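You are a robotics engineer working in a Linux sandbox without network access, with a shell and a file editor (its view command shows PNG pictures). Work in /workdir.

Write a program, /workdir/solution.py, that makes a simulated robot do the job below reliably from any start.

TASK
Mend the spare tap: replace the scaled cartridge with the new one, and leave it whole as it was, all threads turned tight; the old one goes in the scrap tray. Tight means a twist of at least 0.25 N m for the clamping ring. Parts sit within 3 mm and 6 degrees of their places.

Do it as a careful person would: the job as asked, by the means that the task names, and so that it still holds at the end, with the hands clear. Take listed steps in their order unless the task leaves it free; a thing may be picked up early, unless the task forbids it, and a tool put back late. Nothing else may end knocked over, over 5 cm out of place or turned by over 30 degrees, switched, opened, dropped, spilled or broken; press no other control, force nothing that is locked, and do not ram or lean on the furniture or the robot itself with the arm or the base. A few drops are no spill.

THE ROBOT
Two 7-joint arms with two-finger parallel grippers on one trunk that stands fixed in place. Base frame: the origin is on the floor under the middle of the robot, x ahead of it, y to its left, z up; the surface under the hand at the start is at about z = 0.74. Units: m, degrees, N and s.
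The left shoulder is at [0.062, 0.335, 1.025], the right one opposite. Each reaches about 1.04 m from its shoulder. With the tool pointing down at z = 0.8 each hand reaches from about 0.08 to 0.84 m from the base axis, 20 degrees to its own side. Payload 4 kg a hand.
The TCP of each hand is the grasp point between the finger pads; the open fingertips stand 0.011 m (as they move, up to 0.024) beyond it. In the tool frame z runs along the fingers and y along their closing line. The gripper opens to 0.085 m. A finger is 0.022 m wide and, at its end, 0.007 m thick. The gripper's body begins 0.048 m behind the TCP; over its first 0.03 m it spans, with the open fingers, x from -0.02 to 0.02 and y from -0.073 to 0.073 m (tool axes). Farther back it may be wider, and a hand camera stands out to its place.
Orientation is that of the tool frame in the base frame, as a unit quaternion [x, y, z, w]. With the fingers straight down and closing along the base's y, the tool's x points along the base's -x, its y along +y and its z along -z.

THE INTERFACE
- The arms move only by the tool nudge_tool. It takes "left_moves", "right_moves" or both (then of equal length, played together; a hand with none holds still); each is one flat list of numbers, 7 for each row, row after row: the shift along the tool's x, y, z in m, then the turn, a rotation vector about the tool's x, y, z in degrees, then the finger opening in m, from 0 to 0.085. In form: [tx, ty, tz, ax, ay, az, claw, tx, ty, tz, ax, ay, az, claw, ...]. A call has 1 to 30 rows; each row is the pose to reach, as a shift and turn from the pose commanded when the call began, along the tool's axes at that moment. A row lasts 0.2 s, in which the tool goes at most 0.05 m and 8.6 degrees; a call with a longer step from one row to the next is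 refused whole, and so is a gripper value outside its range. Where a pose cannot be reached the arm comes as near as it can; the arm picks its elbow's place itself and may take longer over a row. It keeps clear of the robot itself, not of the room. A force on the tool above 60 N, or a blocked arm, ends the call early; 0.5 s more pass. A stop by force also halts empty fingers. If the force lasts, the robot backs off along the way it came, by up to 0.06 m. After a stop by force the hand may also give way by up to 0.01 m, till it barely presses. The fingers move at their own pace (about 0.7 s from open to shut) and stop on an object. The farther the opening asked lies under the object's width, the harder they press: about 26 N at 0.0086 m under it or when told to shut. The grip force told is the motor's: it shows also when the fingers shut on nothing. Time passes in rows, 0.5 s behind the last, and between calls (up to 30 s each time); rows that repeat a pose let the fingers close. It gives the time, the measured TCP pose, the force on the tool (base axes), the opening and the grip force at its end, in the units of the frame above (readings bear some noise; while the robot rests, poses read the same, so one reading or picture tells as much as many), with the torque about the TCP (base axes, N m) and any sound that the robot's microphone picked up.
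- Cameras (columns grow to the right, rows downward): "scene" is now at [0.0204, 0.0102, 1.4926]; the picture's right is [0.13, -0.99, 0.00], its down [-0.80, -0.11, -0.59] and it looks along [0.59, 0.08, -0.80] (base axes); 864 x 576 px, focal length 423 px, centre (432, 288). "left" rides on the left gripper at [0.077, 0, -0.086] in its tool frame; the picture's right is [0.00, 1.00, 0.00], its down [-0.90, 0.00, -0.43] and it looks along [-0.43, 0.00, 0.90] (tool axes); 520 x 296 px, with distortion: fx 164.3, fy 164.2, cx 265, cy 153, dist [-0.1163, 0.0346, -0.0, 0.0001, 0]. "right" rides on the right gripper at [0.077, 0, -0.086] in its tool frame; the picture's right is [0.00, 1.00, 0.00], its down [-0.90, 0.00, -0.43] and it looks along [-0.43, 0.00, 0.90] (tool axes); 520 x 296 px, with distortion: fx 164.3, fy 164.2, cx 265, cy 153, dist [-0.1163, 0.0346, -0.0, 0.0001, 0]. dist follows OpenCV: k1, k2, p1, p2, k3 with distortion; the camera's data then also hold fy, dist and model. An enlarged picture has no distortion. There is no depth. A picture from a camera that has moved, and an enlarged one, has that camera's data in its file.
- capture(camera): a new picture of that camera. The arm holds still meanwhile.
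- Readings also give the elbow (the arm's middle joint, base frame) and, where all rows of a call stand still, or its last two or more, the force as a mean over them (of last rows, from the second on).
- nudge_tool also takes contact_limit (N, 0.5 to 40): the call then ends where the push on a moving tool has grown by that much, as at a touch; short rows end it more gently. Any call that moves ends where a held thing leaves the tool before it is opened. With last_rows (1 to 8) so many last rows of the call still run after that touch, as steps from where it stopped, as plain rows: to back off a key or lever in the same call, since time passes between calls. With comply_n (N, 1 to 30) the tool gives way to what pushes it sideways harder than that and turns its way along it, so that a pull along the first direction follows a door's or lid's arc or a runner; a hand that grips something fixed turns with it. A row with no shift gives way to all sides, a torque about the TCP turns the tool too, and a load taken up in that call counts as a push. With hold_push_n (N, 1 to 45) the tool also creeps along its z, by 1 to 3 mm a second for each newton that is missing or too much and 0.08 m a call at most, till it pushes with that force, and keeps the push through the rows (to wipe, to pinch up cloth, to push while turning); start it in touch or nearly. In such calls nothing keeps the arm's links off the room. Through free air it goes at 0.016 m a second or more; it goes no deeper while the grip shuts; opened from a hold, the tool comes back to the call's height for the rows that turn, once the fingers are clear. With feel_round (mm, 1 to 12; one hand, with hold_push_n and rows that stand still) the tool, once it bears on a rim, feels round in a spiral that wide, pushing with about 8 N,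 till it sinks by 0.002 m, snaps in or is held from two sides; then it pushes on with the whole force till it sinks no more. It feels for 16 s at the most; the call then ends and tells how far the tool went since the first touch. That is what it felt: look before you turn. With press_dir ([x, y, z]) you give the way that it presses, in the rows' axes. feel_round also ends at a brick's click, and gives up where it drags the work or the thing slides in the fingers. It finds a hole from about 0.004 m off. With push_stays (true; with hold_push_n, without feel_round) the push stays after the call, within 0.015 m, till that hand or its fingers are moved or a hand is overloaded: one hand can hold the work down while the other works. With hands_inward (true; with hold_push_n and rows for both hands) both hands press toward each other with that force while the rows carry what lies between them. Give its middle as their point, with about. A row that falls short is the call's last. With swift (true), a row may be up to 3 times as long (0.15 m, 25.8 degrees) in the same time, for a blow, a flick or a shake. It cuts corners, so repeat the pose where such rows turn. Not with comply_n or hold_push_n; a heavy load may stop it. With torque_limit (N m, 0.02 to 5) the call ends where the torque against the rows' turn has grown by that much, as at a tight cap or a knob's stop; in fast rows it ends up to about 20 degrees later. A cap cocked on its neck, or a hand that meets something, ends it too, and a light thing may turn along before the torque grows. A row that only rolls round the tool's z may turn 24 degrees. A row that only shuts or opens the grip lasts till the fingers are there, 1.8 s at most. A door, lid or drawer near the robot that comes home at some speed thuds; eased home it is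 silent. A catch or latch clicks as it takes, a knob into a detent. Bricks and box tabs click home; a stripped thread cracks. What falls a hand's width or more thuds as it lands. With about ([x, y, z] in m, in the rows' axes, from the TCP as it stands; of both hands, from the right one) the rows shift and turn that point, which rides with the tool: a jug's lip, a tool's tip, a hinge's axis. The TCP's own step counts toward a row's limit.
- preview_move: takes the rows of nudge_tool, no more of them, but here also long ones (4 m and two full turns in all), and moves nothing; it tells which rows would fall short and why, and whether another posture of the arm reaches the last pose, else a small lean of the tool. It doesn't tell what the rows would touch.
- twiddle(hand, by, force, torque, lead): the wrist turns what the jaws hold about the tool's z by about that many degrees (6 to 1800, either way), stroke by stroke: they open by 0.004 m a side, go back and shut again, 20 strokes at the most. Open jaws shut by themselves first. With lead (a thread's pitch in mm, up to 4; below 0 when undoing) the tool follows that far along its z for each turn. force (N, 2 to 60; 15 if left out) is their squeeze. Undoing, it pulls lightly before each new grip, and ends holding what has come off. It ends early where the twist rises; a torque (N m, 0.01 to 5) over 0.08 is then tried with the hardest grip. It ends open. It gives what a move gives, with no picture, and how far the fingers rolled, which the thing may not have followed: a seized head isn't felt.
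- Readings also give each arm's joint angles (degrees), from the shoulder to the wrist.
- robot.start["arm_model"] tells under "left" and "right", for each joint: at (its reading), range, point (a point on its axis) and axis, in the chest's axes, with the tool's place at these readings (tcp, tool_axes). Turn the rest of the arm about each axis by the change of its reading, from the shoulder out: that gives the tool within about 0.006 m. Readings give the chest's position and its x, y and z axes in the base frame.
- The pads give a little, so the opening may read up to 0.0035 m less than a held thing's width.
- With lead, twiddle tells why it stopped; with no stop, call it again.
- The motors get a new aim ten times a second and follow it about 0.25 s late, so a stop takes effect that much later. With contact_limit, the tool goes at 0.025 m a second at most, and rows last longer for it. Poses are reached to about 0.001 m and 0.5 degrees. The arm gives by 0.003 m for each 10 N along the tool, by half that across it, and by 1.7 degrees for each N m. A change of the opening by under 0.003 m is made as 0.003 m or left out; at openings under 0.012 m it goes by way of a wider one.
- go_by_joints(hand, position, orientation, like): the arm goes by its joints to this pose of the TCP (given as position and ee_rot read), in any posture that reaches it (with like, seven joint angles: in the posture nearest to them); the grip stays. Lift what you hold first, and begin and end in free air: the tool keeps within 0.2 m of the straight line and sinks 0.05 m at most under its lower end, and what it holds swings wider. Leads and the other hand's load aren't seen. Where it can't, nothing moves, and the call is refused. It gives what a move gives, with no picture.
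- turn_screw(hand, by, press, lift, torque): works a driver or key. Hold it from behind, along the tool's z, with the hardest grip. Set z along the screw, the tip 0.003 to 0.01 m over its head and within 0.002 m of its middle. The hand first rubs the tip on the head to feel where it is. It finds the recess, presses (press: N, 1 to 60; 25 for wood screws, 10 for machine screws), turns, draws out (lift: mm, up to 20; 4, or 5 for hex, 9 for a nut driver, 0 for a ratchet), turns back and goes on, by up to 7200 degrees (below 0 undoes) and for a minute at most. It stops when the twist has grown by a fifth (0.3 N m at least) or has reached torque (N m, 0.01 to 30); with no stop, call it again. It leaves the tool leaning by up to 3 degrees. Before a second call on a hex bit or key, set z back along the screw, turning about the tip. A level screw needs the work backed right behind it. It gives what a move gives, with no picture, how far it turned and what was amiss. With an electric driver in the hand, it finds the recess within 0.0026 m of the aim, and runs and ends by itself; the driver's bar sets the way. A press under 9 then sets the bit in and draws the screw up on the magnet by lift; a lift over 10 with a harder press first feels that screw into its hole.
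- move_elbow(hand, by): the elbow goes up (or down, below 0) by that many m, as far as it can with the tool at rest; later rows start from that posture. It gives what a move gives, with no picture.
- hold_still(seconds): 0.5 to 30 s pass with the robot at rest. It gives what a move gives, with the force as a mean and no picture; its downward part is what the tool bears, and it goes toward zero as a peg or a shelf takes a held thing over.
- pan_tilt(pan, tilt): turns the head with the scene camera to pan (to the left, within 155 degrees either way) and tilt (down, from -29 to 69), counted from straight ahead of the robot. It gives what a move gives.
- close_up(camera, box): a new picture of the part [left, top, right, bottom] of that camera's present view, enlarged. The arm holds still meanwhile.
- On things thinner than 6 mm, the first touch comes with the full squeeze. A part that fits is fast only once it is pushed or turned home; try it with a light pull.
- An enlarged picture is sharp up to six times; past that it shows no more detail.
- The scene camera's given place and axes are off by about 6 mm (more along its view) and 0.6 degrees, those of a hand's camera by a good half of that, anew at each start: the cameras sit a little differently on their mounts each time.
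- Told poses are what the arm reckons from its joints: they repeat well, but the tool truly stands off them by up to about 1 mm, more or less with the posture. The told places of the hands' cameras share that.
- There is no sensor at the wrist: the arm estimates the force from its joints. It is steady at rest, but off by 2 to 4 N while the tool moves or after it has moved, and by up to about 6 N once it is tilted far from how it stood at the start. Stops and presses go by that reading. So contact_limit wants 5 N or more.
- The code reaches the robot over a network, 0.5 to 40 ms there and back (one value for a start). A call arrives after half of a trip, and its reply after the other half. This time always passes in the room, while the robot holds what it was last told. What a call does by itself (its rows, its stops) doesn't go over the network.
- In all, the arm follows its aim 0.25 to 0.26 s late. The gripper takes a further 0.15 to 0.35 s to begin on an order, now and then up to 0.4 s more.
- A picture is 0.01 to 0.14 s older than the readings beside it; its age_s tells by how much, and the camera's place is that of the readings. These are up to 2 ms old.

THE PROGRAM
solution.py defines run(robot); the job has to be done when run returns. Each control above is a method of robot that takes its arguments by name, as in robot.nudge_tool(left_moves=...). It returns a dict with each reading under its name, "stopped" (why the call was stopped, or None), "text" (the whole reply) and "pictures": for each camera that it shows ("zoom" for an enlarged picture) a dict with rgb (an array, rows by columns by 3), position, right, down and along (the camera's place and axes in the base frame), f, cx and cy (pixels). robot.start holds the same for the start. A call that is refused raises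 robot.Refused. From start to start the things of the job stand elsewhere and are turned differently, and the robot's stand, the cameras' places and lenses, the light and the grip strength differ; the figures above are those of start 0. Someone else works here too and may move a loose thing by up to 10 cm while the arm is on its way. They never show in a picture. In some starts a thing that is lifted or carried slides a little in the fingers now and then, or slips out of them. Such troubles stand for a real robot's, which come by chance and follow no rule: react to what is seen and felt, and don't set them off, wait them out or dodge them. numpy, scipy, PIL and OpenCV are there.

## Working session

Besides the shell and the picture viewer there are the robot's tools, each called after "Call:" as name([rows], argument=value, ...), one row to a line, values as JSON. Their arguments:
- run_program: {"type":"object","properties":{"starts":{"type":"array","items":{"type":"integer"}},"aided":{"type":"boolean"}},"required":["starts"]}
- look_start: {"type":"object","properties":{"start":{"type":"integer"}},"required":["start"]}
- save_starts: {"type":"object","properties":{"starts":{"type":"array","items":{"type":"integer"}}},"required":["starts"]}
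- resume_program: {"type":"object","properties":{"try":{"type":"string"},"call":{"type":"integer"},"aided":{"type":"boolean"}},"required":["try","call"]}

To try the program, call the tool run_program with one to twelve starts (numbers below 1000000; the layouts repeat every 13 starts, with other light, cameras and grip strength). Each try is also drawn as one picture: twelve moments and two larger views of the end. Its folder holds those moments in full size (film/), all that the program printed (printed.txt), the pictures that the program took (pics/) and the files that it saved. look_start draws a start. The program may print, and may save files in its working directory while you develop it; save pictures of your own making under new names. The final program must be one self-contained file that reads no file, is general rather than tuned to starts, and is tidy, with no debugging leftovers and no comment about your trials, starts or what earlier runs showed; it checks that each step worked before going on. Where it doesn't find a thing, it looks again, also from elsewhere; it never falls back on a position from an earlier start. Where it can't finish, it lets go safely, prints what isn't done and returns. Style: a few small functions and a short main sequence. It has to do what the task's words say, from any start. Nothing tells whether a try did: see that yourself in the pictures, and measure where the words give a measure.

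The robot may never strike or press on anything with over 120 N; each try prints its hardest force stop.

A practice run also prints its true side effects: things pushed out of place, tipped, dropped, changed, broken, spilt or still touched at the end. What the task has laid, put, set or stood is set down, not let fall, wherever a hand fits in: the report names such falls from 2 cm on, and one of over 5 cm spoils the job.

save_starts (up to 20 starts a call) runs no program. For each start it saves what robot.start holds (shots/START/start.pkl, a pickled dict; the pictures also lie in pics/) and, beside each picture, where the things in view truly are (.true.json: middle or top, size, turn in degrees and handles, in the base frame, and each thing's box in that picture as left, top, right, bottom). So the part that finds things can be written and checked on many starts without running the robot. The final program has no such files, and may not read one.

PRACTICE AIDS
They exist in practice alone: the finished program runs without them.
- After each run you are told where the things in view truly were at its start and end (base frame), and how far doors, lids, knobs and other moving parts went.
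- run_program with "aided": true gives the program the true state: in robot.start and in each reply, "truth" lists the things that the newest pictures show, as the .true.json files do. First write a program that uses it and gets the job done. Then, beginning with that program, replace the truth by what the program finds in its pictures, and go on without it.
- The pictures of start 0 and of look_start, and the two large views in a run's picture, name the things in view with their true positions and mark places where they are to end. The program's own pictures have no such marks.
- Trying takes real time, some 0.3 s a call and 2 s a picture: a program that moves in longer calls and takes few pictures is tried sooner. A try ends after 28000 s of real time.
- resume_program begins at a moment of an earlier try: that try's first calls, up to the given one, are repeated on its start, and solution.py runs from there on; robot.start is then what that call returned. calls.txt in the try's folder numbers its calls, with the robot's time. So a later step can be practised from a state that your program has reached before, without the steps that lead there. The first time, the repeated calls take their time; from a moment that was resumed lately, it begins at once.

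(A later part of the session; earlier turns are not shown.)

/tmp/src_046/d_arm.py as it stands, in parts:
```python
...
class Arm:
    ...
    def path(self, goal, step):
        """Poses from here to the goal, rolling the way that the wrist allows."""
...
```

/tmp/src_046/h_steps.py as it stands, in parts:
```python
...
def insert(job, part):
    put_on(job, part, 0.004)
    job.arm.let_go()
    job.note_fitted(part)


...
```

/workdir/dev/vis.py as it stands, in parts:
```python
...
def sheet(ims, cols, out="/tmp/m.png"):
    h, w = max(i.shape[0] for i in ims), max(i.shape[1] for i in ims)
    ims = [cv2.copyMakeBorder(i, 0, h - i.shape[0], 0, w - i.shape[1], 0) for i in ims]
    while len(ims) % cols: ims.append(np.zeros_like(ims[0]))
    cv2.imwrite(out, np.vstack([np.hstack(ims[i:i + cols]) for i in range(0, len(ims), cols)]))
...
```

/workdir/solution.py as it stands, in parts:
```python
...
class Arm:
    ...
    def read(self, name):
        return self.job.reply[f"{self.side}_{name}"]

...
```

Call:
run_program(starts=[88,89,90,91,92,93,94,95,96,97,98,99], aided=false)

```text
start 88: the program ran to its end; ended at 408 s after 253 calls; force stops 0; side effects: none; picture: runs/046_start88/film.png
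truly, at the start (base frame, m): new cartridge middle [0.491, 0.001, 0.783], turned -35.0 degrees; domed shroud middle [0.593, 0.11, 0.878], turned 0.0 degrees; mixer lever middle [0.593, 0.077, 0.905], turned 0.0 degrees; tap scrap top [0.558, 0.28, 0.752], turned -90.0 degrees; spare tap middle [0.593, 0.076, 0.812], turned 0.0 degrees; red work board middle [0.613, 0.085, 0.744], turned -90.0 degrees
truly, at the end (base frame, m): new cartridge middle [0.594, 0.108, 0.875], turned 0.0 degrees; domed shroud middle [0.593, 0.11, 0.878], turned -1.0 degrees; mixer lever middle [0.594, 0.077, 0.905], turned 0.0 degrees; scaled cartridge middle [0.558, 0.28, 0.787], turned 0.0 degrees; tap scrap top [0.558, 0.28, 0.752], turned -90.0 degrees; scrap tray middle [0.558, 0.28, 0.76], turned -90.0 degrees
The tap is mended.

start 89: the program ran to its end; ended at 431 s after 258 calls; force stops 0; side effects: none; picture: runs/046_start89/film.png
truly, at the start (base frame, m): new cartridge middle [0.537, 0.003, 0.783], turned 163.0 degrees; domed shroud middle [0.643, 0.01, 0.878], turned 0.0 degrees; mixer lever middle [0.643, -0.023, 0.905], turned 0.0 degrees; tap scrap top [0.608, 0.18, 0.752], turned -90.0 degrees; spare tap middle [0.643, -0.023, 0.812], turned 0.0 degrees
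truly, at the end (base frame, m): new cartridge middle [0.643, 0.009, 0.875], turned -1.0 degrees; domed shroud middle [0.643, 0.01, 0.878], turned 1.0 degrees; mixer lever middle [0.643, -0.023, 0.905], turned 0.0 degrees; scaled cartridge middle [0.607, 0.18, 0.787], turned 0.0 degrees; tap scrap top [0.608, 0.18, 0.752], turned -90.0 degrees; scrap tray middle [0.608, 0.18, 0.76], turned -90.0 degrees
The tap is mended.

start 90: the program ran to its end; ended at 482 s after 288 calls; force stops 0; side effects: none; picture: runs/046_start90/film.png
truly, at the start (base frame, m): new cartridge middle [0.512, -0.236, 0.757], turned -85.0 degrees; domed shroud middle [0.693, -0.09, 0.878], turned 0.0 degrees; mixer lever middle [0.693, -0.123, 0.905], turned 0.0 degrees; tap scrap top [0.658, 0.08, 0.752], turned -90.0 degrees
truly, at the end (base frame, m): new cartridge middle [0.694, -0.09, 0.875], turned -1.0 degrees; domed shroud middle [0.693, -0.09, 0.878], turned -1.0 degrees; mixer lever middle [0.693, -0.123, 0.905], turned 0.0 degrees; scaled cartridge middle [0.646, 0.073, 0.787], turned 0.0 degrees; tap scrap top [0.658, 0.08, 0.752], turned -90.0 degrees
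The tap is mended.

start 91: the program ran to its end; ended at 475 s after 280 calls; force stops 0; side effects: none; picture: runs/046_start91/film.png
truly, at the start (base frame, m): new cartridge middle [0.471, -0.118, 0.757], turned 95.0 degrees; domed shroud middle [0.643, 0.06, 0.878], turned 0.0 degrees; mixer lever middle [0.643, 0.027, 0.905], turned 0.0 degrees; tap scrap top [0.608, 0.23, 0.752], turned -90.0 degrees; scrap tray middle [0.608, 0.23, 0.76], turned -90.0 degrees
truly, at the end (base frame, m): new cartridge middle [0.644, 0.058, 0.875], turned 0.0 degrees; domed shroud middle [0.644, 0.06, 0.878], turned 0.0 degrees; mixer lever middle [0.644, 0.027, 0.905], turned 0.0 degrees; scaled cartridge middle [0.609, 0.229, 0.787], turned 0.0 degrees; tap scrap top [0.609, 0.23, 0.752], turned -90.0 degrees; scrap tray middle [0.609, 0.23, 0.76], turned -90.0 degrees
The tap is mended.

start 92: the program ran to its end; ended at 480 s after 283 calls; force stops 0; side effects: none; picture: runs/046_start92/film.png
truly, at the start (base frame, m): new cartridge middle [0.416, 0.019, 0.756], turned -92.0 degrees; domed shroud middle [0.593, 0.06, 0.878], turned 0.0 degrees; mixer lever middle [0.593, 0.027, 0.905], turned 0.0 degrees; tap scrap top [0.558, 0.23, 0.752], turned -90.0 degrees; spare tap middle [0.593, 0.027, 0.812], turned 0.0 degrees; scrap tray middle [0.558, 0.23, 0.76], turned -90.0 degrees; red work board middle [0.613, 0.035, 0.744], turned -90.0 degrees
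truly, at the end (base frame, m): new cartridge middle [0.592, 0.059, 0.875], turned 1.0 degrees; domed shroud middle [0.593, 0.06, 0.878], turned 0.0 degrees; mixer lever middle [0.592, 0.027, 0.905], turned -1.0 degrees; scaled cartridge middle [0.558, 0.229, 0.787], turned 0.0 degrees; tap scrap top [0.558, 0.23, 0.752], turned -90.0 degrees; scrap tray middle [0.558, 0.23, 0.76], turned -90.0 degrees
The tap is mended.

start 93: the program ran to its end; ended at 419 s after 261 calls; force stops 0; side effects: none; picture: runs/046_start93/film.png
truly, at the start (base frame, m): new cartridge middle [0.562, -0.29, 0.783], turned 83.0 degrees; domed shroud middle [0.643, -0.04, 0.878], turned 0.0 degrees; mixer lever middle [0.643, -0.073, 0.905], turned 0.0 degrees; tap scrap top [0.608, 0.13, 0.752], turned -90.0 degrees; scrap tray middle [0.608, 0.13, 0.76], turned -90.0 degrees; spare tap middle [0.643, -0.074, 0.812], turned 0.0 degrees
truly, at the end (base frame, m): new cartridge middle [0.644, -0.041, 0.875], turned -1.0 degrees; domed shroud middle [0.643, -0.04, 0.878], turned 0.0 degrees; mixer lever middle [0.643, -0.073, 0.905], turned -1.0 degrees; scaled cartridge middle [0.602, 0.127, 0.787], turned 0.0 degrees; tap scrap top [0.608, 0.13, 0.752], turned -90.0 degrees
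The tap is mended.

start 94: the program ran to its end; ended at 432 s after 263 calls; force stops 0; side effects: none; picture: runs/046_start94/film.png
truly, at the start (base frame, m): new cartridge middle [0.542, -0.283, 0.783], turned 144.0 degrees; domed shroud middle [0.643, -0.04, 0.878], turned 0.0 degrees; mixer lever middle [0.643, -0.073, 0.905], turned 0.0 degrees; tap scrap top [0.608, 0.13, 0.752], turned -90.0 degrees; spare tap middle [0.643, -0.073, 0.812], turned 0.0 degrees; scrap tray middle [0.608, 0.13, 0.76], turned -90.0 degrees; red work board middle [0.663, -0.065, 0.744], turned -90.0 degrees
truly, at the end (base frame, m): new cartridge middle [0.643, -0.041, 0.875], turned 1.0 degrees; domed shroud middle [0.643, -0.04, 0.878], turned -2.0 degrees; mixer lever middle [0.643, -0.073, 0.905], turned -1.0 degrees; scaled cartridge middle [0.602, 0.128, 0.787], turned 0.0 degrees; tap scrap top [0.608, 0.13, 0.752], turned -90.0 degrees
The tap is mended.

start 95: the program ran to its end; ended at 567 s after 331 calls; force stops 0; side effects: none; picture: runs/046_start95/film.png
truly, at the start (base frame, m): new cartridge middle [0.402, -0.01, 0.759], turned 101.0 degrees; domed shroud middle [0.593, 0.06, 0.878], turned 0.0 degrees; mixer lever middle [0.593, 0.027, 0.905], turned 0.0 degrees; tap scrap top [0.558, 0.23, 0.752], turned -90.0 degrees; spare tap middle [0.593, 0.027, 0.812], turned 0.0 degrees; red work board middle [0.613, 0.035, 0.744], turned -90.0 degrees
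truly, at the end (base frame, m): new cartridge middle [0.594, 0.059, 0.875], turned 2.0 degrees; domed shroud middle [0.594, 0.06, 0.878], turned 1.0 degrees; mixer lever middle [0.594, 0.027, 0.905], turned 1.0 degrees; scaled cartridge middle [0.559, 0.23, 0.787], turned 1.0 degrees; tap scrap top [0.559, 0.23, 0.752], turned -90.0 degrees; scrap tray middle [0.559, 0.23, 0.76], turned -90.0 degrees
Trying again: the lever slipped out of the hand.
Trying again: the lever lies otherwise than it seemed.
Trying again: the lever slipped out of the hand.
The tap is mended.

start 96: the program ran to its end; ended at 468 s after 278 calls; force stops 0; side effects: none; picture: runs/046_start96/film.png
truly, at the start (base frame, m): new cartridge middle [0.556, -0.203, 0.783], turned -40.0 degrees; domed shroud middle [0.643, 0.06, 0.878], turned 0.0 degrees; mixer lever middle [0.643, 0.027, 0.905], turned 0.0 degrees; tap scrap top [0.608, 0.23, 0.752], turned -90.0 degrees
truly, at the end (base frame, m): new cartridge middle [0.643, 0.058, 0.875], turned -2.0 degrees; domed shroud middle [0.642, 0.06, 0.878], turned 0.0 degrees; mixer lever middle [0.642, 0.027, 0.905], turned -1.0 degrees; scaled cartridge middle [0.609, 0.229, 0.787], turned 0.0 degrees; tap scrap top [0.608, 0.23, 0.752], turned -90.0 degrees; scrap tray middle [0.608, 0.23, 0.76], turned -90.0 degrees
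The tap is mended.

start 97: the program ran to its end; ended at 465 s after 286 calls; force stops 0; side effects: none; picture: runs/046_start97/film.png
truly, at the start (base frame, m): new cartridge middle [0.503, -0.302, 0.783], turned -9.0 degrees; domed shroud middle [0.593, -0.09, 0.878], turned 0.0 degrees; mixer lever middle [0.593, -0.123, 0.905], turned 0.0 degrees; tap scrap top [0.558, 0.08, 0.752], turned -90.0 degrees; scrap tray middle [0.558, 0.08, 0.76], turned -90.0 degrees; spare tap middle [0.593, -0.123, 0.812], turned 0.0 degrees; red work board middle [0.613, -0.115, 0.744], turned -90.0 degrees
truly, at the end (base frame, m): new cartridge middle [0.593, -0.091, 0.875], turned -1.0 degrees; domed shroud middle [0.593, -0.09, 0.878], turned 4.0 degrees; mixer lever middle [0.593, -0.123, 0.905], turned -1.0 degrees; scaled cartridge middle [0.558, 0.078, 0.787], turned 0.0 degrees; tap scrap top [0.558, 0.08, 0.752], turned -90.0 degrees; spare tap middle [0.593, -0.123, 0.812], turned 0.0 degrees
Trying again: the shroud is not where it was.
The tap is mended.

start 98: the program ran to its end; ended at 435 s after 260 calls; force stops 0; side effects: none; picture: runs/046_start98/film.png
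truly, at the start (base frame, m): new cartridge middle [0.543, -0.159, 0.783], turned 144.0 degrees; domed shroud middle [0.643, 0.01, 0.878], turned 0.0 degrees; mixer lever middle [0.643, -0.023, 0.905], turned 0.0 degrees; tap scrap top [0.608, 0.18, 0.752], turned -90.0 degrees; spare tap middle [0.643, -0.023, 0.812], turned 0.0 degrees
truly, at the end (base frame, m): new cartridge middle [0.643, 0.009, 0.875], turned 1.0 degrees; domed shroud middle [0.643, 0.011, 0.878], turned 1.0 degrees; mixer lever middle [0.643, -0.022, 0.905], turned 0.0 degrees; scaled cartridge middle [0.608, 0.18, 0.787], turned 0.0 degrees; tap scrap top [0.608, 0.181, 0.752], turned -90.0 degrees; scrap tray middle [0.608, 0.181, 0.76], turned -90.0 degrees
The tap is mended.

start 99: the program ran to its end; ended at 485 s after 281 calls; force stops 0; side effects: none; picture: runs/046_start99/film.png
truly, at the start (base frame, m): new cartridge middle [0.611, -0.227, 0.783], turned -87.0 degrees; domed shroud middle [0.643, 0.01, 0.878], turned 0.0 degrees; mixer lever middle [0.643, -0.023, 0.905], turned 0.0 degrees; tap scrap top [0.608, 0.18, 0.752], turned -90.0 degrees; scrap tray middle [0.608, 0.18, 0.76], turned -90.0 degrees; spare tap middle [0.643, -0.024, 0.812], turned 0.0 degrees
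truly, at the end (base frame, m): new cartridge middle [0.643, 0.009, 0.875], turned 1.0 degrees; domed shroud middle [0.643, 0.01, 0.878], turned 0.0 degrees; mixer lever middle [0.643, -0.023, 0.905], turned 1.0 degrees; scaled cartridge middle [0.608, 0.179, 0.787], turned 0.0 degrees; tap scrap top [0.608, 0.18, 0.752], turned -90.0 degrees; scrap tray middle [0.608, 0.18, 0.76], turned -90.0 degrees
The tap is mended.
```

```bash
cd /workdir; ls runs/046_start88 runs/046_start88/pics | head -70; sed -n 150,200p runs/046_start88/calls.txt | cut -c1-220; cat > dev/ends.py <<'EOF'
import sys, glob, cv2, numpy as np
sys.path.insert(0, "/workdir/dev")
from vis import sheet
ims = []
for run in sorted(glob.glob(f"/workdir/runs/{sys.argv[1]}_start*")):
    im = cv2.imread(run + "/film.png")[600:, :630]
    im = im[70:290, 180:480]
    im = cv2.resize(im, None, fx=1.3, fy=1.3, interpolation=cv2.INTER_CUBIC)
    cv2.putText(im, run.split("_")[-1], (4, 16), 0, 0.55, (255, 0, 0), 2, cv2.LINE_AA); ims.append(im)
sheet(ims, 4)
EOF
python3 dev/ends.py 046
```

```text
runs/046_start88:
calls.txt
film
film.png
pics
printed.txt
solution.py

runs/046_start88/pics:
000_left.json
000_left.png
000_right.json
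000_right.png
000_scene.json
000_scene.png
004_zoom.json
004_zoom.png
008_zoom.json
008_zoom.png
009_scene.json
009_scene.png
010_zoom.json
010_zoom.png
014_zoom.json
014_zoom.png
021_zoom.json
021_zoom.png
025_zoom.json
025_zoom.png
028_zoom.json
028_zoom.png
032_zoom.json
032_zoom.png
036_zoom.json
036_zoom.png
050_zoom.json
050_zoom.png
065_zoom.json
065_zoom.png
076_zoom.json
076_zoom.png
087_zoom.json
087_zoom.png
095_zoom.json
095_zoom.png
104_zoom.json
104_zoom.png
118_zoom.json
118_zoom.png
127_zoom.json
127_zoom.png
133_zoom.json
133_zoom.png
137_zoom.json
137_zoom.png
140_zoom.json
140_zoom.png
147_zoom.json
147_zoom.png
157_zoom.json
157_zoom.png
163_zoom.json
163_zoom.png
172_zoom.json
172_zoom.png
188_zoom.json
188_zoom.png
198_zoom.json
198_zoom.png
208_zoom.json
150 263.7 s nudge_tool
151 264.4 s nudge_tool
152 268.8 s nudge_tool
153 270.5 s nudge_tool
154 271.6 s nudge_tool
155 276.4 s nudge_tool
156 277.4 s hold_still
157 277.4 s close_up
158 278.5 s nudge_tool
159 280.2 s nudge_tool
160 280.9 s nudge_tool
161 284.6 s nudge_tool
162 286.2 s nudge_tool
163 287.8 s nudge_tool
164 292.7 s nudge_tool
165 293.7 s hold_still
166 293.7 s close_up
167 294.8 s nudge_tool
168 296.4 s nudge_tool
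169 297.1 s nudge_tool
170 301.0 s nudge_tool
171 302.5 s nudge_tool
172 304.4 s nudge_tool
173 309.5 s nudge_tool
174 310.5 s hold_still
175 310.6 s close_up
176 311.6 s nudge_tool
177 313.2 s nudge_tool
178 313.9 s nudge_tool
179 319.2 s nudge_tool
180 319.9 s nudge_tool
181 320.6 s nudge_tool
182 321.3 s nudge_tool
183 322.0 s nudge_tool
184 322.7 s nudge_tool
185 323.4 s nudge_tool
186 324.1 s nudge_tool
187 324.9 s nudge_tool
188 325.6 s nudge_tool
189 326.3 s nudge_tool
190 327.2 s nudge_tool
191 327.9 s nudge_tool
192 328.7 s nudge_tool
193 329.4 s nudge_tool
194 330.1 s nudge_tool
195 330.8 s nudge_tool
196 331.5 s nudge_tool
197 332.2 s nudge_tool
198 332.9 s nudge_tool
199 333.6 s nudge_tool
200 334.3 s nudge_tool
```

View /tmp/m.png

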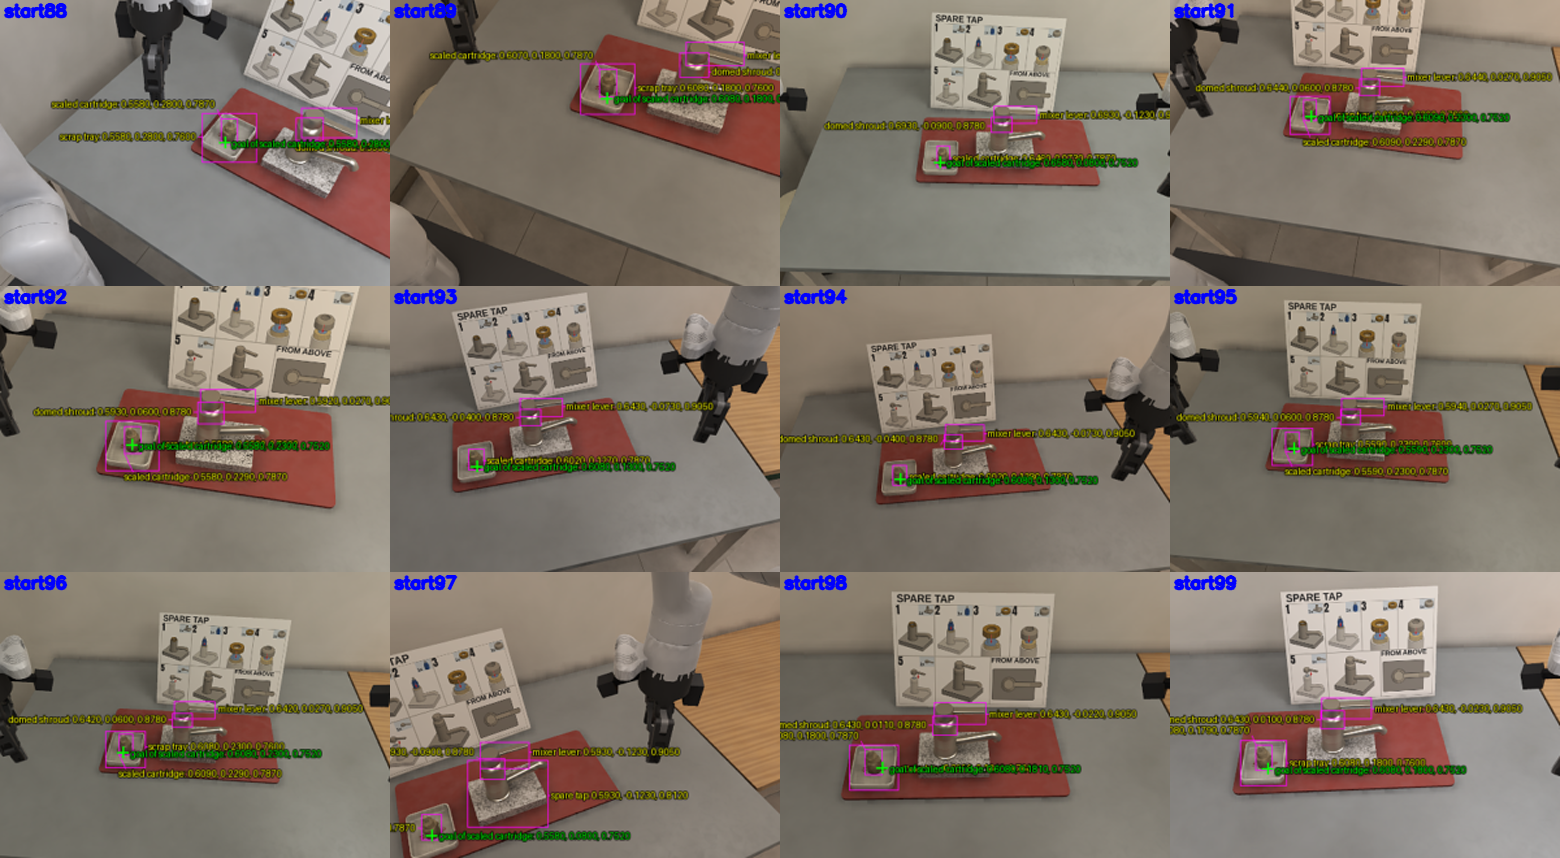

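Call:
run_program(starts=[7001,7002,7003,7004,7005,7006,7007,7008,7009,7010,7011,7012], aided=false)

```text
start 7001: the program ran to its end; ended at 425 s after 257 calls; force stops 0; side effects: none; picture: runs/047_start7001/film.png
truly, at the start (base frame, m): new cartridge middle [0.543, -0.159, 0.783], turned 144.0 degrees; domed shroud middle [0.643, 0.01, 0.878], turned 0.0 degrees; mixer lever middle [0.643, -0.023, 0.905], turned 0.0 degrees; tap scrap top [0.608, 0.18, 0.752], turned -90.0 degrees
truly, at the end (base frame, m): new cartridge middle [0.643, 0.009, 0.875], turned 1.0 degrees; domed shroud middle [0.643, 0.011, 0.878], turned 0.0 degrees; mixer lever middle [0.643, -0.022, 0.905], turned 0.0 degrees; scaled cartridge middle [0.608, 0.18, 0.787], turned 0.0 degrees; tap scrap top [0.608, 0.18, 0.752], turned -90.0 degrees; scrap tray middle [0.608, 0.18, 0.76], turned -90.0 degrees
The tap is mended.

start 7002: the program ran to its end; ended at 476 s after 281 calls; force stops 0; side effects: none; picture: runs/047_start7002/film.png
truly, at the start (base frame, m): new cartridge middle [0.611, -0.227, 0.783], turned -87.0 degrees; domed shroud middle [0.643, 0.01, 0.878], turned 0.0 degrees; mixer lever middle [0.643, -0.023, 0.905], turned 0.0 degrees; tap scrap top [0.608, 0.18, 0.752], turned -90.0 degrees; spare tap middle [0.643, -0.023, 0.812], turned 0.0 degrees; red work board middle [0.663, -0.015, 0.744], turned -90.0 degrees
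truly, at the end (base frame, m): new cartridge middle [0.644, 0.009, 0.875], turned 0.0 degrees; domed shroud middle [0.643, 0.011, 0.878], turned 1.0 degrees; mixer lever middle [0.643, -0.022, 0.905], turned 0.0 degrees; scaled cartridge middle [0.608, 0.175, 0.787], turned 0.0 degrees; tap scrap top [0.608, 0.18, 0.752], turned -90.0 degrees; scrap tray middle [0.608, 0.18, 0.76], turned -90.0 degrees
The tap is mended.

start 7003: the program ran to its end; ended at 511 s after 301 calls; force stops 0; side effects: none; picture: runs/047_start7003/film.png
truly, at the start (base frame, m): new cartridge middle [0.541, -0.154, 0.783], turned -12.0 degrees; domed shroud middle [0.643, 0.06, 0.878], turned 0.0 degrees; mixer lever middle [0.643, 0.027, 0.905], turned 0.0 degrees; tap scrap top [0.608, 0.23, 0.752], turned -90.0 degrees; spare tap middle [0.643, 0.027, 0.812], turned 0.0 degrees; red work board middle [0.663, 0.035, 0.744], turned -90.0 degrees; scrap tray middle [0.608, 0.23, 0.76], turned -90.0 degrees
truly, at the end (base frame, m): new cartridge middle [0.644, 0.059, 0.875], turned 1.0 degrees; domed shroud middle [0.643, 0.061, 0.878], turned 1.0 degrees; mixer lever middle [0.644, 0.028, 0.905], turned 1.0 degrees; scaled cartridge middle [0.607, 0.23, 0.787], turned 1.0 degrees; tap scrap top [0.608, 0.231, 0.752], turned -90.0 degrees; scrap tray middle [0.608, 0.231, 0.76], turned -90.0 degrees
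Trying again: the clamping ring slipped out of the hand.
Trying again: the lever slipped out of the hand.
The tap is mended.

start 7004: the program ran to its end; ended at 417 s after 261 calls; force stops 0; side effects: none; picture: runs/047_start7004/film.png
truly, at the start (base frame, m): new cartridge middle [0.491, 0.001, 0.783], turned -35.0 degrees; domed shroud middle [0.593, 0.11, 0.878], turned 0.0 degrees; mixer lever middle [0.593, 0.077, 0.905], turned 0.0 degrees; tap scrap top [0.558, 0.28, 0.752], turned -90.0 degrees
truly, at the end (base frame, m): new cartridge middle [0.594, 0.108, 0.875], turned 1.0 degrees; domed shroud middle [0.593, 0.109, 0.878], turned 0.0 degrees; mixer lever middle [0.593, 0.076, 0.905], turned -1.0 degrees; scaled cartridge middle [0.559, 0.28, 0.787], turned 0.0 degrees; tap scrap top [0.558, 0.28, 0.752], turned -90.0 degrees; scrap tray middle [0.558, 0.28, 0.76], turned -90.0 degrees
The tap is mended.

start 7005: the program ran to its end; ended at 431 s after 256 calls; force stops 0; side effects: none; picture: runs/047_start7005/film.png
truly, at the start (base frame, m): new cartridge middle [0.537, 0.003, 0.783], turned 163.0 degrees; domed shroud middle [0.643, 0.01, 0.878], turned 0.0 degrees; mixer lever middle [0.643, -0.023, 0.905], turned 0.0 degrees; tap scrap top [0.608, 0.18, 0.752], turned -90.0 degrees
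truly, at the end (base frame, m): new cartridge middle [0.642, 0.009, 0.875], turned 0.0 degrees; domed shroud middle [0.643, 0.01, 0.878], turned 0.0 degrees; mixer lever middle [0.643, -0.023, 0.905], turned 0.0 degrees; scaled cartridge middle [0.607, 0.178, 0.787], turned 1.0 degrees; tap scrap top [0.608, 0.18, 0.752], turned -90.0 degrees; scrap tray middle [0.608, 0.18, 0.76], turned -90.0 degrees
The tap is mended.

start 7006: the program ran to its end; ended at 474 s after 278 calls; force stops 0; side effects: none; picture: runs/047_start7006/film.png
truly, at the start (base frame, m): new cartridge middle [0.512, -0.236, 0.757], turned -85.0 degrees; domed shroud middle [0.693, -0.09, 0.878], turned 0.0 degrees; mixer lever middle [0.693, -0.123, 0.905], turned 0.0 degrees; tap scrap top [0.658, 0.08, 0.752], turned -90.0 degrees; scrap tray middle [0.658, 0.08, 0.76], turned -90.0 degrees
truly, at the end (base frame, m): new cartridge middle [0.694, -0.091, 0.875], turned 0.0 degrees; domed shroud middle [0.693, -0.09, 0.878], turned -1.0 degrees; mixer lever middle [0.693, -0.123, 0.905], turned 0.0 degrees; scaled cartridge middle [0.647, 0.067, 0.787], turned 0.0 degrees; tap scrap top [0.658, 0.08, 0.752], turned -90.0 degrees
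The tap is mended.

start 7007: the program ran to its end; ended at 468 s after 273 calls; force stops 0; side effects: none; picture: runs/047_start7007/film.png
truly, at the start (base frame, m): new cartridge middle [0.471, -0.118, 0.757], turned 95.0 degrees; domed shroud middle [0.643, 0.06, 0.878], turned 0.0 degrees; mixer lever middle [0.643, 0.027, 0.905], turned 0.0 degrees; tap scrap top [0.608, 0.23, 0.752], turned -90.0 degrees
truly, at the end (base frame, m): new cartridge middle [0.643, 0.058, 0.875], turned 0.0 degrees; domed shroud middle [0.643, 0.06, 0.878], turned 0.0 degrees; mixer lever middle [0.643, 0.027, 0.905], turned 1.0 degrees; scaled cartridge middle [0.608, 0.229, 0.787], turned 0.0 degrees; tap scrap top [0.608, 0.23, 0.752], turned -90.0 degrees; scrap tray middle [0.608, 0.23, 0.76], turned -90.0 degrees
The tap is mended.

start 7008: the program ran to its end; ended at 517 s after 310 calls; force stops 0; side effects: none; picture: runs/047_start7008/film.png
truly, at the start (base frame, m): new cartridge middle [0.416, 0.019, 0.756], turned -92.0 degrees; domed shroud middle [0.593, 0.06, 0.878], turned 0.0 degrees; mixer lever middle [0.593, 0.027, 0.905], turned 0.0 degrees; tap scrap top [0.558, 0.23, 0.752], turned -90.0 degrees; spare tap middle [0.593, 0.026, 0.812], turned 0.0 degrees; scrap tray middle [0.558, 0.23, 0.76], turned -90.0 degrees; red work board middle [0.613, 0.035, 0.744], turned -90.0 degrees
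truly, at the end (base frame, m): new cartridge middle [0.593, 0.058, 0.875], turned -1.0 degrees; domed shroud middle [0.593, 0.06, 0.878], turned 0.0 degrees; mixer lever middle [0.594, 0.027, 0.905], turned 1.0 degrees; scaled cartridge middle [0.559, 0.229, 0.787], turned 0.0 degrees; tap scrap top [0.558, 0.23, 0.752], turned -90.0 degrees; scrap tray middle [0.558, 0.23, 0.76], turned -90.0 degrees
The tap is mended.

start 7009: the program ran to its end; ended at 422 s after 248 calls; force stops 0; side effects: none; picture: runs/047_start7009/film.png
truly, at the start (base frame, m): new cartridge middle [0.562, -0.29, 0.783], turned 83.0 degrees; domed shroud middle [0.643, -0.04, 0.878], turned 0.0 degrees; mixer lever middle [0.643, -0.073, 0.905], turned 0.0 degrees; tap scrap top [0.608, 0.13, 0.752], turned -90.0 degrees
truly, at the end (base frame, m): new cartridge middle [0.644, -0.041, 0.875], turned 0.0 degrees; domed shroud middle [0.643, -0.039, 0.878], turned -1.0 degrees; mixer lever middle [0.643, -0.072, 0.905], turned 0.0 degrees; scaled cartridge middle [0.602, 0.128, 0.787], turned 0.0 degrees; tap scrap top [0.608, 0.131, 0.752], turned -90.0 degrees
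The tap is mended.

start 7010: the program ran to its end; ended at 435 s after 259 calls; force stops 0; side effects: none; picture: runs/047_start7010/film.png
truly, at the start (base frame, m): new cartridge middle [0.542, -0.283, 0.783], turned 144.0 degrees; domed shroud middle [0.643, -0.04, 0.878], turned 0.0 degrees; mixer lever middle [0.643, -0.073, 0.905], turned 0.0 degrees; tap scrap top [0.608, 0.13, 0.752], turned -90.0 degrees; scrap tray middle [0.608, 0.13, 0.76], turned -90.0 degrees; spare tap middle [0.643, -0.073, 0.812], turned 0.0 degrees
truly, at the end (base frame, m): new cartridge middle [0.643, -0.042, 0.875], turned 0.0 degrees; domed shroud middle [0.643, -0.04, 0.878], turned 1.0 degrees; mixer lever middle [0.643, -0.073, 0.905], turned 0.0 degrees; scaled cartridge middle [0.602, 0.128, 0.787], turned 0.0 degrees; tap scrap top [0.608, 0.13, 0.752], turned -90.0 degrees
The tap is mended.

start 7011: the program ran to its end; ended at 472 s after 274 calls; force stops 0; side effects: none; picture: runs/047_start7011/film.png
truly, at the start (base frame, m): new cartridge middle [0.402, -0.011, 0.759], turned 101.0 degrees; domed shroud middle [0.593, 0.06, 0.878], turned 0.0 degrees; mixer lever middle [0.593, 0.027, 0.905], turned 0.0 degrees; tap scrap top [0.558, 0.23, 0.752], turned -90.0 degrees; spare tap middle [0.593, 0.026, 0.812], turned 0.0 degrees; scrap tray middle [0.558, 0.23, 0.76], turned -90.0 degrees
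truly, at the end (base frame, m): new cartridge middle [0.593, 0.058, 0.875], turned -1.0 degrees; domed shroud middle [0.593, 0.059, 0.878], turned 0.0 degrees; mixer lever middle [0.593, 0.026, 0.905], turned 0.0 degrees; scaled cartridge middle [0.558, 0.229, 0.787], turned 0.0 degrees; tap scrap top [0.558, 0.23, 0.752], turned -90.0 degrees; scrap tray middle [0.558, 0.23, 0.76], turned -90.0 degrees
The tap is mended.

start 7012: the program ran to its end; ended at 476 s after 290 calls; force stops 0; side effects: none; picture: runs/047_start7012/film.png
truly, at the start (base frame, m): new cartridge middle [0.556, -0.203, 0.783], turned -40.0 degrees; domed shroud middle [0.643, 0.06, 0.878], turned 0.0 degrees; mixer lever middle [0.643, 0.027, 0.905], turned 0.0 degrees; tap scrap top [0.608, 0.23, 0.752], turned -90.0 degrees
truly, at the end (base frame, m): new cartridge middle [0.642, 0.059, 0.875], turned 1.0 degrees; domed shroud middle [0.643, 0.061, 0.878], turned 0.0 degrees; mixer lever middle [0.642, 0.028, 0.905], turned -1.0 degrees; scaled cartridge middle [0.607, 0.229, 0.787], turned 1.0 degrees; tap scrap top [0.608, 0.23, 0.752], turned -90.0 degrees; scrap tray middle [0.608, 0.23, 0.76], turned -90.0 degrees
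The tap is mended.
```

Call:
run_program(starts=[310001,310002,310003,310004,310005,310006,310007,310008,310009,310010,310011,310012], aided=false)

```text
start 310001: the program ran to its end; ended at 423 s after 243 calls; force stops 0; side effects: none; picture: runs/048_start310001/film.png
truly, at the start (base frame, m): new cartridge middle [0.542, -0.283, 0.783], turned 144.0 degrees; domed shroud middle [0.643, -0.04, 0.878], turned 0.0 degrees; mixer lever middle [0.643, -0.073, 0.905], turned 0.0 degrees; tap scrap top [0.608, 0.13, 0.752], turned -90.0 degrees
truly, at the end (base frame, m): new cartridge middle [0.643, -0.041, 0.875], turned 0.0 degrees; domed shroud middle [0.643, -0.04, 0.878], turned 0.0 degrees; mixer lever middle [0.643, -0.073, 0.905], turned 0.0 degrees; scaled cartridge middle [0.601, 0.128, 0.787], turned 0.0 degrees; tap scrap top [0.608, 0.13, 0.752], turned -90.0 degrees
The tap is mended.

start 310002: the program ran to its end; ended at 594 s after 342 calls; force stops 0; side effects: none; picture: runs/048_start310002/film.png
truly, at the start (base frame, m): new cartridge middle [0.402, -0.01, 0.759], turned 101.0 degrees; domed shroud middle [0.593, 0.06, 0.878], turned 0.0 degrees; mixer lever middle [0.593, 0.027, 0.905], turned 0.0 degrees; tap scrap top [0.558, 0.23, 0.752], turned -90.0 degrees; spare tap middle [0.593, 0.027, 0.812], turned 0.0 degrees; red work board middle [0.613, 0.035, 0.744], turned -90.0 degrees; scrap tray middle [0.558, 0.23, 0.76], turned -90.0 degrees
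truly, at the end (base frame, m): new cartridge middle [0.594, 0.059, 0.875], turned 0.0 degrees; domed shroud middle [0.594, 0.06, 0.878], turned 0.0 degrees; mixer lever middle [0.594, 0.027, 0.905], turned 0.0 degrees; scaled cartridge middle [0.558, 0.229, 0.787], turned 0.0 degrees; tap scrap top [0.558, 0.23, 0.752], turned -90.0 degrees; scrap tray middle [0.558, 0.23, 0.76], turned -90.0 degrees
Trying again: the clamping ring slipped out of the hand.
Trying again: the clamping ring is not where it was.
The tap is mended.

start 310003: the program ran to its end; ended at 730 s after 415 calls; force stops 0; side effects: none; picture: runs/048_start310003/film.png
truly, at the start (base frame, m): new cartridge middle [0.556, -0.203, 0.783], turned -40.0 degrees; domed shroud middle [0.643, 0.06, 0.878], turned 0.0 degrees; mixer lever middle [0.643, 0.027, 0.905], turned 0.0 degrees; tap scrap top [0.608, 0.23, 0.752], turned -90.0 degrees; spare tap middle [0.643, 0.027, 0.812], turned 0.0 degrees; scrap tray middle [0.608, 0.23, 0.76], turned -90.0 degrees; red work board middle [0.663, 0.035, 0.744], turned -90.0 degrees
truly, at the end (base frame, m): new cartridge middle [0.644, 0.059, 0.875], turned 1.0 degrees; domed shroud middle [0.643, 0.061, 0.878], turned 1.0 degrees; mixer lever middle [0.644, 0.028, 0.905], turned 1.0 degrees; scaled cartridge middle [0.608, 0.23, 0.787], turned 0.0 degrees; tap scrap top [0.608, 0.231, 0.752], turned -90.0 degrees; scrap tray middle [0.608, 0.231, 0.76], turned -90.0 degrees
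Trying again: the new cartridge slipped out of the hand.
Trying again: the new cartridge lies otherwise than it seemed.
Trying again: the new cartridge slipped out of the hand.
Trying again: the new cartridge lies otherwise than it seemed.
Trying again: the clamping ring is not where it was.
Trying again: the clamping ring slipped out of the hand.
The tap is mended.

start 310004: the program ran to its end; ended at 437 s after 267 calls; force stops 0; side effects: none; picture: runs/048_start310004/film.png
truly, at the start (base frame, m): new cartridge middle [0.503, -0.302, 0.783], turned -9.0 degrees; domed shroud middle [0.593, -0.09, 0.878], turned 0.0 degrees; mixer lever middle [0.593, -0.123, 0.905], turned 0.0 degrees; tap scrap top [0.558, 0.08, 0.752], turned -90.0 degrees; scrap tray middle [0.558, 0.08, 0.76], turned -90.0 degrees; spare tap middle [0.593, -0.123, 0.812], turned 0.0 degrees
truly, at the end (base frame, m): new cartridge middle [0.593, -0.091, 0.875], turned -2.0 degrees; domed shroud middle [0.593, -0.09, 0.878], turned 0.0 degrees; mixer lever middle [0.593, -0.123, 0.905], turned -1.0 degrees; scaled cartridge middle [0.558, 0.078, 0.787], turned 1.0 degrees; tap scrap top [0.558, 0.08, 0.752], turned -90.0 degrees; spare tap middle [0.593, -0.124, 0.812], turned 0.0 degrees
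The tap is mended.

start 310005: the program ran to its end; ended at 427 s after 252 calls; force stops 0; side effects: none; picture: runs/048_start310005/film.png
truly, at the start (base frame, m): new cartridge middle [0.543, -0.159, 0.783], turned 144.0 degrees; domed shroud middle [0.643, 0.01, 0.878], turned 0.0 degrees; mixer lever middle [0.643, -0.023, 0.905], turned 0.0 degrees; tap scrap top [0.608, 0.18, 0.752], turned -90.0 degrees; scrap tray middle [0.608, 0.18, 0.76], turned -90.0 degrees
truly, at the end (base frame, m): new cartridge middle [0.644, 0.01, 0.875], turned -1.0 degrees; domed shroud middle [0.644, 0.011, 0.878], turned 1.0 degrees; mixer lever middle [0.643, -0.022, 0.905], turned 0.0 degrees; scaled cartridge middle [0.609, 0.18, 0.787], turned 0.0 degrees; tap scrap top [0.608, 0.181, 0.752], turned -90.0 degrees; scrap tray middle [0.608, 0.181, 0.76], turned -90.0 degrees
The tap is mended.

start 310006: the program ran to its end; ended at 474 s after 281 calls; force stops 0; side effects: none; picture: runs/048_start310006/film.png
truly, at the start (base frame, m): new cartridge middle [0.611, -0.227, 0.783], turned -87.0 degrees; domed shroud middle [0.643, 0.01, 0.878], turned 0.0 degrees; mixer lever middle [0.643, -0.023, 0.905], turned 0.0 degrees; tap scrap top [0.608, 0.18, 0.752], turned -90.0 degrees; spare tap middle [0.643, -0.023, 0.812], turned 0.0 degrees
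truly, at the end (base frame, m): new cartridge middle [0.643, 0.01, 0.875], turned -1.0 degrees; domed shroud middle [0.643, 0.011, 0.878], turned 0.0 degrees; mixer lever middle [0.643, -0.022, 0.905], turned 0.0 degrees; scaled cartridge middle [0.608, 0.18, 0.787], turned 0.0 degrees; tap scrap top [0.608, 0.181, 0.752], turned -90.0 degrees; scrap tray middle [0.608, 0.181, 0.76], turned -90.0 degrees
The tap is mended.

start 310007: the program ran to its end; ended at 425 s after 262 calls; force stops 0; side effects: none; picture: runs/048_start310007/film.png
truly, at the start (base frame, m): new cartridge middle [0.541, -0.154, 0.783], turned -12.0 degrees; domed shroud middle [0.643, 0.06, 0.878], turned 0.0 degrees; mixer lever middle [0.643, 0.027, 0.905], turned 0.0 degrees; tap scrap top [0.608, 0.23, 0.752], turned -90.0 degrees; spare tap middle [0.643, 0.026, 0.812], turned 0.0 degrees
truly, at the end (base frame, m): new cartridge middle [0.644, 0.059, 0.875], turned 1.0 degrees; domed shroud middle [0.643, 0.06, 0.878], turned 0.0 degrees; mixer lever middle [0.643, 0.027, 0.905], turned -1.0 degrees; scaled cartridge middle [0.608, 0.229, 0.787], turned 0.0 degrees; tap scrap top [0.608, 0.23, 0.752], turned -90.0 degrees; scrap tray middle [0.608, 0.23, 0.76], turned -90.0 degrees
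The tap is mended.

start 310008: the program ran to its end; ended at 432 s after 257 calls; force stops 0; side effects: none; picture: runs/048_start310008/film.png
truly, at the start (base frame, m): new cartridge middle [0.491, 0.001, 0.783], turned -35.0 degrees; domed shroud middle [0.593, 0.11, 0.878], turned 0.0 degrees; mixer lever middle [0.593, 0.077, 0.905], turned 0.0 degrees; tap scrap top [0.558, 0.28, 0.752], turned -90.0 degrees; spare tap middle [0.593, 0.077, 0.812], turned 0.0 degrees; scrap tray middle [0.558, 0.28, 0.76], turned -90.0 degrees; red work board middle [0.613, 0.085, 0.744], turned -90.0 degrees
truly, at the end (base frame, m): new cartridge middle [0.593, 0.108, 0.875], turned -1.0 degrees; domed shroud middle [0.593, 0.11, 0.878], turned 0.0 degrees; mixer lever middle [0.592, 0.077, 0.905], turned -1.0 degrees; scaled cartridge middle [0.556, 0.278, 0.787], turned 0.0 degrees; tap scrap top [0.558, 0.28, 0.752], turned -90.0 degrees; scrap tray middle [0.558, 0.28, 0.76], turned -90.0 degrees
The tap is mended.

start 310009: the program ran to its end; ended at 577 s after 328 calls; force stops 0; side effects: none; picture: runs/048_start310009/film.png
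truly, at the start (base frame, m): new cartridge middle [0.537, 0.003, 0.783], turned 162.0 degrees; domed shroud middle [0.643, 0.01, 0.878], turned 0.0 degrees; mixer lever middle [0.643, -0.023, 0.905], turned 0.0 degrees; tap scrap top [0.608, 0.18, 0.752], turned -90.0 degrees; spare tap middle [0.643, -0.024, 0.812], turned 0.0 degrees; red work board middle [0.663, -0.015, 0.744], turned -90.0 degrees
truly, at the end (base frame, m): new cartridge middle [0.645, 0.009, 0.875], turned -1.0 degrees; domed shroud middle [0.644, 0.01, 0.878], turned -1.0 degrees; mixer lever middle [0.644, -0.023, 0.905], turned 0.0 degrees; scaled cartridge middle [0.61, 0.18, 0.787], turned -38.0 degrees; tap scrap top [0.611, 0.181, 0.752], turned -90.0 degrees; scrap tray middle [0.611, 0.181, 0.76], turned -90.0 degrees
Trying again: the clamping ring slipped out of the hand.
Trying again: the scaled cartridge slipped out of the hand.
The tap is mended.

start 310010: the program ran to its end; ended at 581 s after 336 calls; force stops 0; side effects: none; picture: runs/048_start310010/film.png
truly, at the start (base frame, m): new cartridge middle [0.512, -0.236, 0.757], turned -85.0 degrees; domed shroud middle [0.693, -0.09, 0.878], turned 0.0 degrees; mixer lever middle [0.693, -0.123, 0.905], turned 0.0 degrees; tap scrap top [0.658, 0.08, 0.752], turned -90.0 degrees; scrap tray middle [0.658, 0.08, 0.76], turned -90.0 degrees
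truly, at the end (base frame, m): new cartridge middle [0.692, -0.091, 0.875], turned 1.0 degrees; domed shroud middle [0.692, -0.09, 0.878], turned 0.0 degrees; mixer lever middle [0.692, -0.123, 0.905], turned 1.0 degrees; scaled cartridge middle [0.645, 0.072, 0.787], turned 1.0 degrees; tap scrap top [0.658, 0.08, 0.752], turned -90.0 degrees
Trying again: the clamping ring slipped out of the hand.
Trying again: the clamping ring slipped out of the hand.
The tap is mended.

start 310011: the program ran to its end; ended at 536 s after 318 calls; force stops 0; side effects: none; picture: runs/048_start310011/film.png
truly, at the start (base frame, m): new cartridge middle [0.471, -0.118, 0.757], turned 95.0 degrees; domed shroud middle [0.643, 0.06, 0.878], turned 0.0 degrees; mixer lever middle [0.643, 0.027, 0.905], turned 0.0 degrees; tap scrap top [0.608, 0.23, 0.752], turned -90.0 degrees; scrap tray middle [0.608, 0.23, 0.76], turned -90.0 degrees; spare tap middle [0.643, 0.026, 0.812], turned 0.0 degrees
truly, at the end (base frame, m): new cartridge middle [0.644, 0.059, 0.875], turned 0.0 degrees; domed shroud middle [0.643, 0.06, 0.878], turned 0.0 degrees; mixer lever middle [0.643, 0.027, 0.905], turned 1.0 degrees; scaled cartridge middle [0.608, 0.23, 0.787], turned 0.0 degrees; tap scrap top [0.608, 0.23, 0.752], turned -90.0 degrees; scrap tray middle [0.608, 0.23, 0.76], turned -90.0 degrees
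Trying again: the new cartridge slipped out of the hand.
Trying again: the clamping ring is not where it was.
The tap is mended.

start 310012: the program ran to its end; ended at 511 s after 298 calls; force stops 0; side effects: none; picture: runs/048_start310012/film.png
truly, at the start (base frame, m): new cartridge middle [0.416, 0.019, 0.756], turned -92.0 degrees; domed shroud middle [0.593, 0.06, 0.878], turned 0.0 degrees; mixer lever middle [0.593, 0.027, 0.905], turned 0.0 degrees; tap scrap top [0.558, 0.23, 0.752], turned -90.0 degrees; scrap tray middle [0.558, 0.23, 0.76], turned -90.0 degrees
truly, at the end (base frame, m): new cartridge middle [0.593, 0.058, 0.875], turned 0.0 degrees; domed shroud middle [0.593, 0.06, 0.878], turned 1.0 degrees; mixer lever middle [0.593, 0.027, 0.905], turned 0.0 degrees; scaled cartridge middle [0.558, 0.232, 0.787], turned 0.0 degrees; tap scrap top [0.558, 0.23, 0.752], turned -90.0 degrees; scrap tray middle [0.558, 0.23, 0.76], turned -90.0 degrees
The tap is mended.
```

```bash
cd /workdir; python3 dev/ends.py 047; cp /tmp/m.png /tmp/ends047.png; python3 dev/ends.py 048; cmp solution.py /tmp/final_046.py && cmp solution.py runs/048_start310012/solution.py && echo same; grep -n -E "open\(|import |print\(|#.*(start|trial|run|tried|debug)" solution.py; awk 'length>120' solution.py | wc -l
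python3 - <<'EOF'
import ast, re
s = open("/workdir/solution.py").read(); t = ast.parse(s)
for n in ast.walk(t):
    if isinstance(n, (ast.FunctionDef, ast.ClassDef)) and len(re.findall(r"\b" + n.name + r"\b", s)) < 2: print("unused", n.name)
for n in t.body:
    if isinstance(n, ast.Assign):
        for x in ast.walk(n.targets[0]):
            if isinstance(x, ast.Name) and len(re.findall(r"\b" + x.id + r"\b", s)) < 2: print("unused", x.id)
EOF
for r in 046 047 048; do for d in runs/${r}_start*; do echo $d $(grep -c slipped $d/printed.txt) $(grep -c -E "not where|otherwise" $d/printed.txt) $(grep -c "mended" $d/printed.txt); done; done | awk '{n++; s+=$2; if($2)a++; o+=$3; if($3)b++; m+=$4} END{print n" tries, slips "s" in "a", re-looks "o" in "b", mended "m}'
```

```text
same
7:import contextlib
8:import functools
9:import itertools
11:import cv2
12:import numpy as np
13:from scipy.ndimage import maximum_filter1d
14:from scipy.optimize import least_squares
15:from scipy.spatial import ConvexHull, cKDTree
16:from scipy.spatial.transform import Rotation
1522:            print(f"Trying again: {mishap}.")
1554:        print("The tap is mended.")
1556:        print(f"Stopped: {reason}. Not done: {'; '.join(steps)}.")
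1560:        print(f"The hand could not be cleared: {reason}.")
0
36 tries, slips 13 in 7, re-looks 7 in 5, mended 36
```

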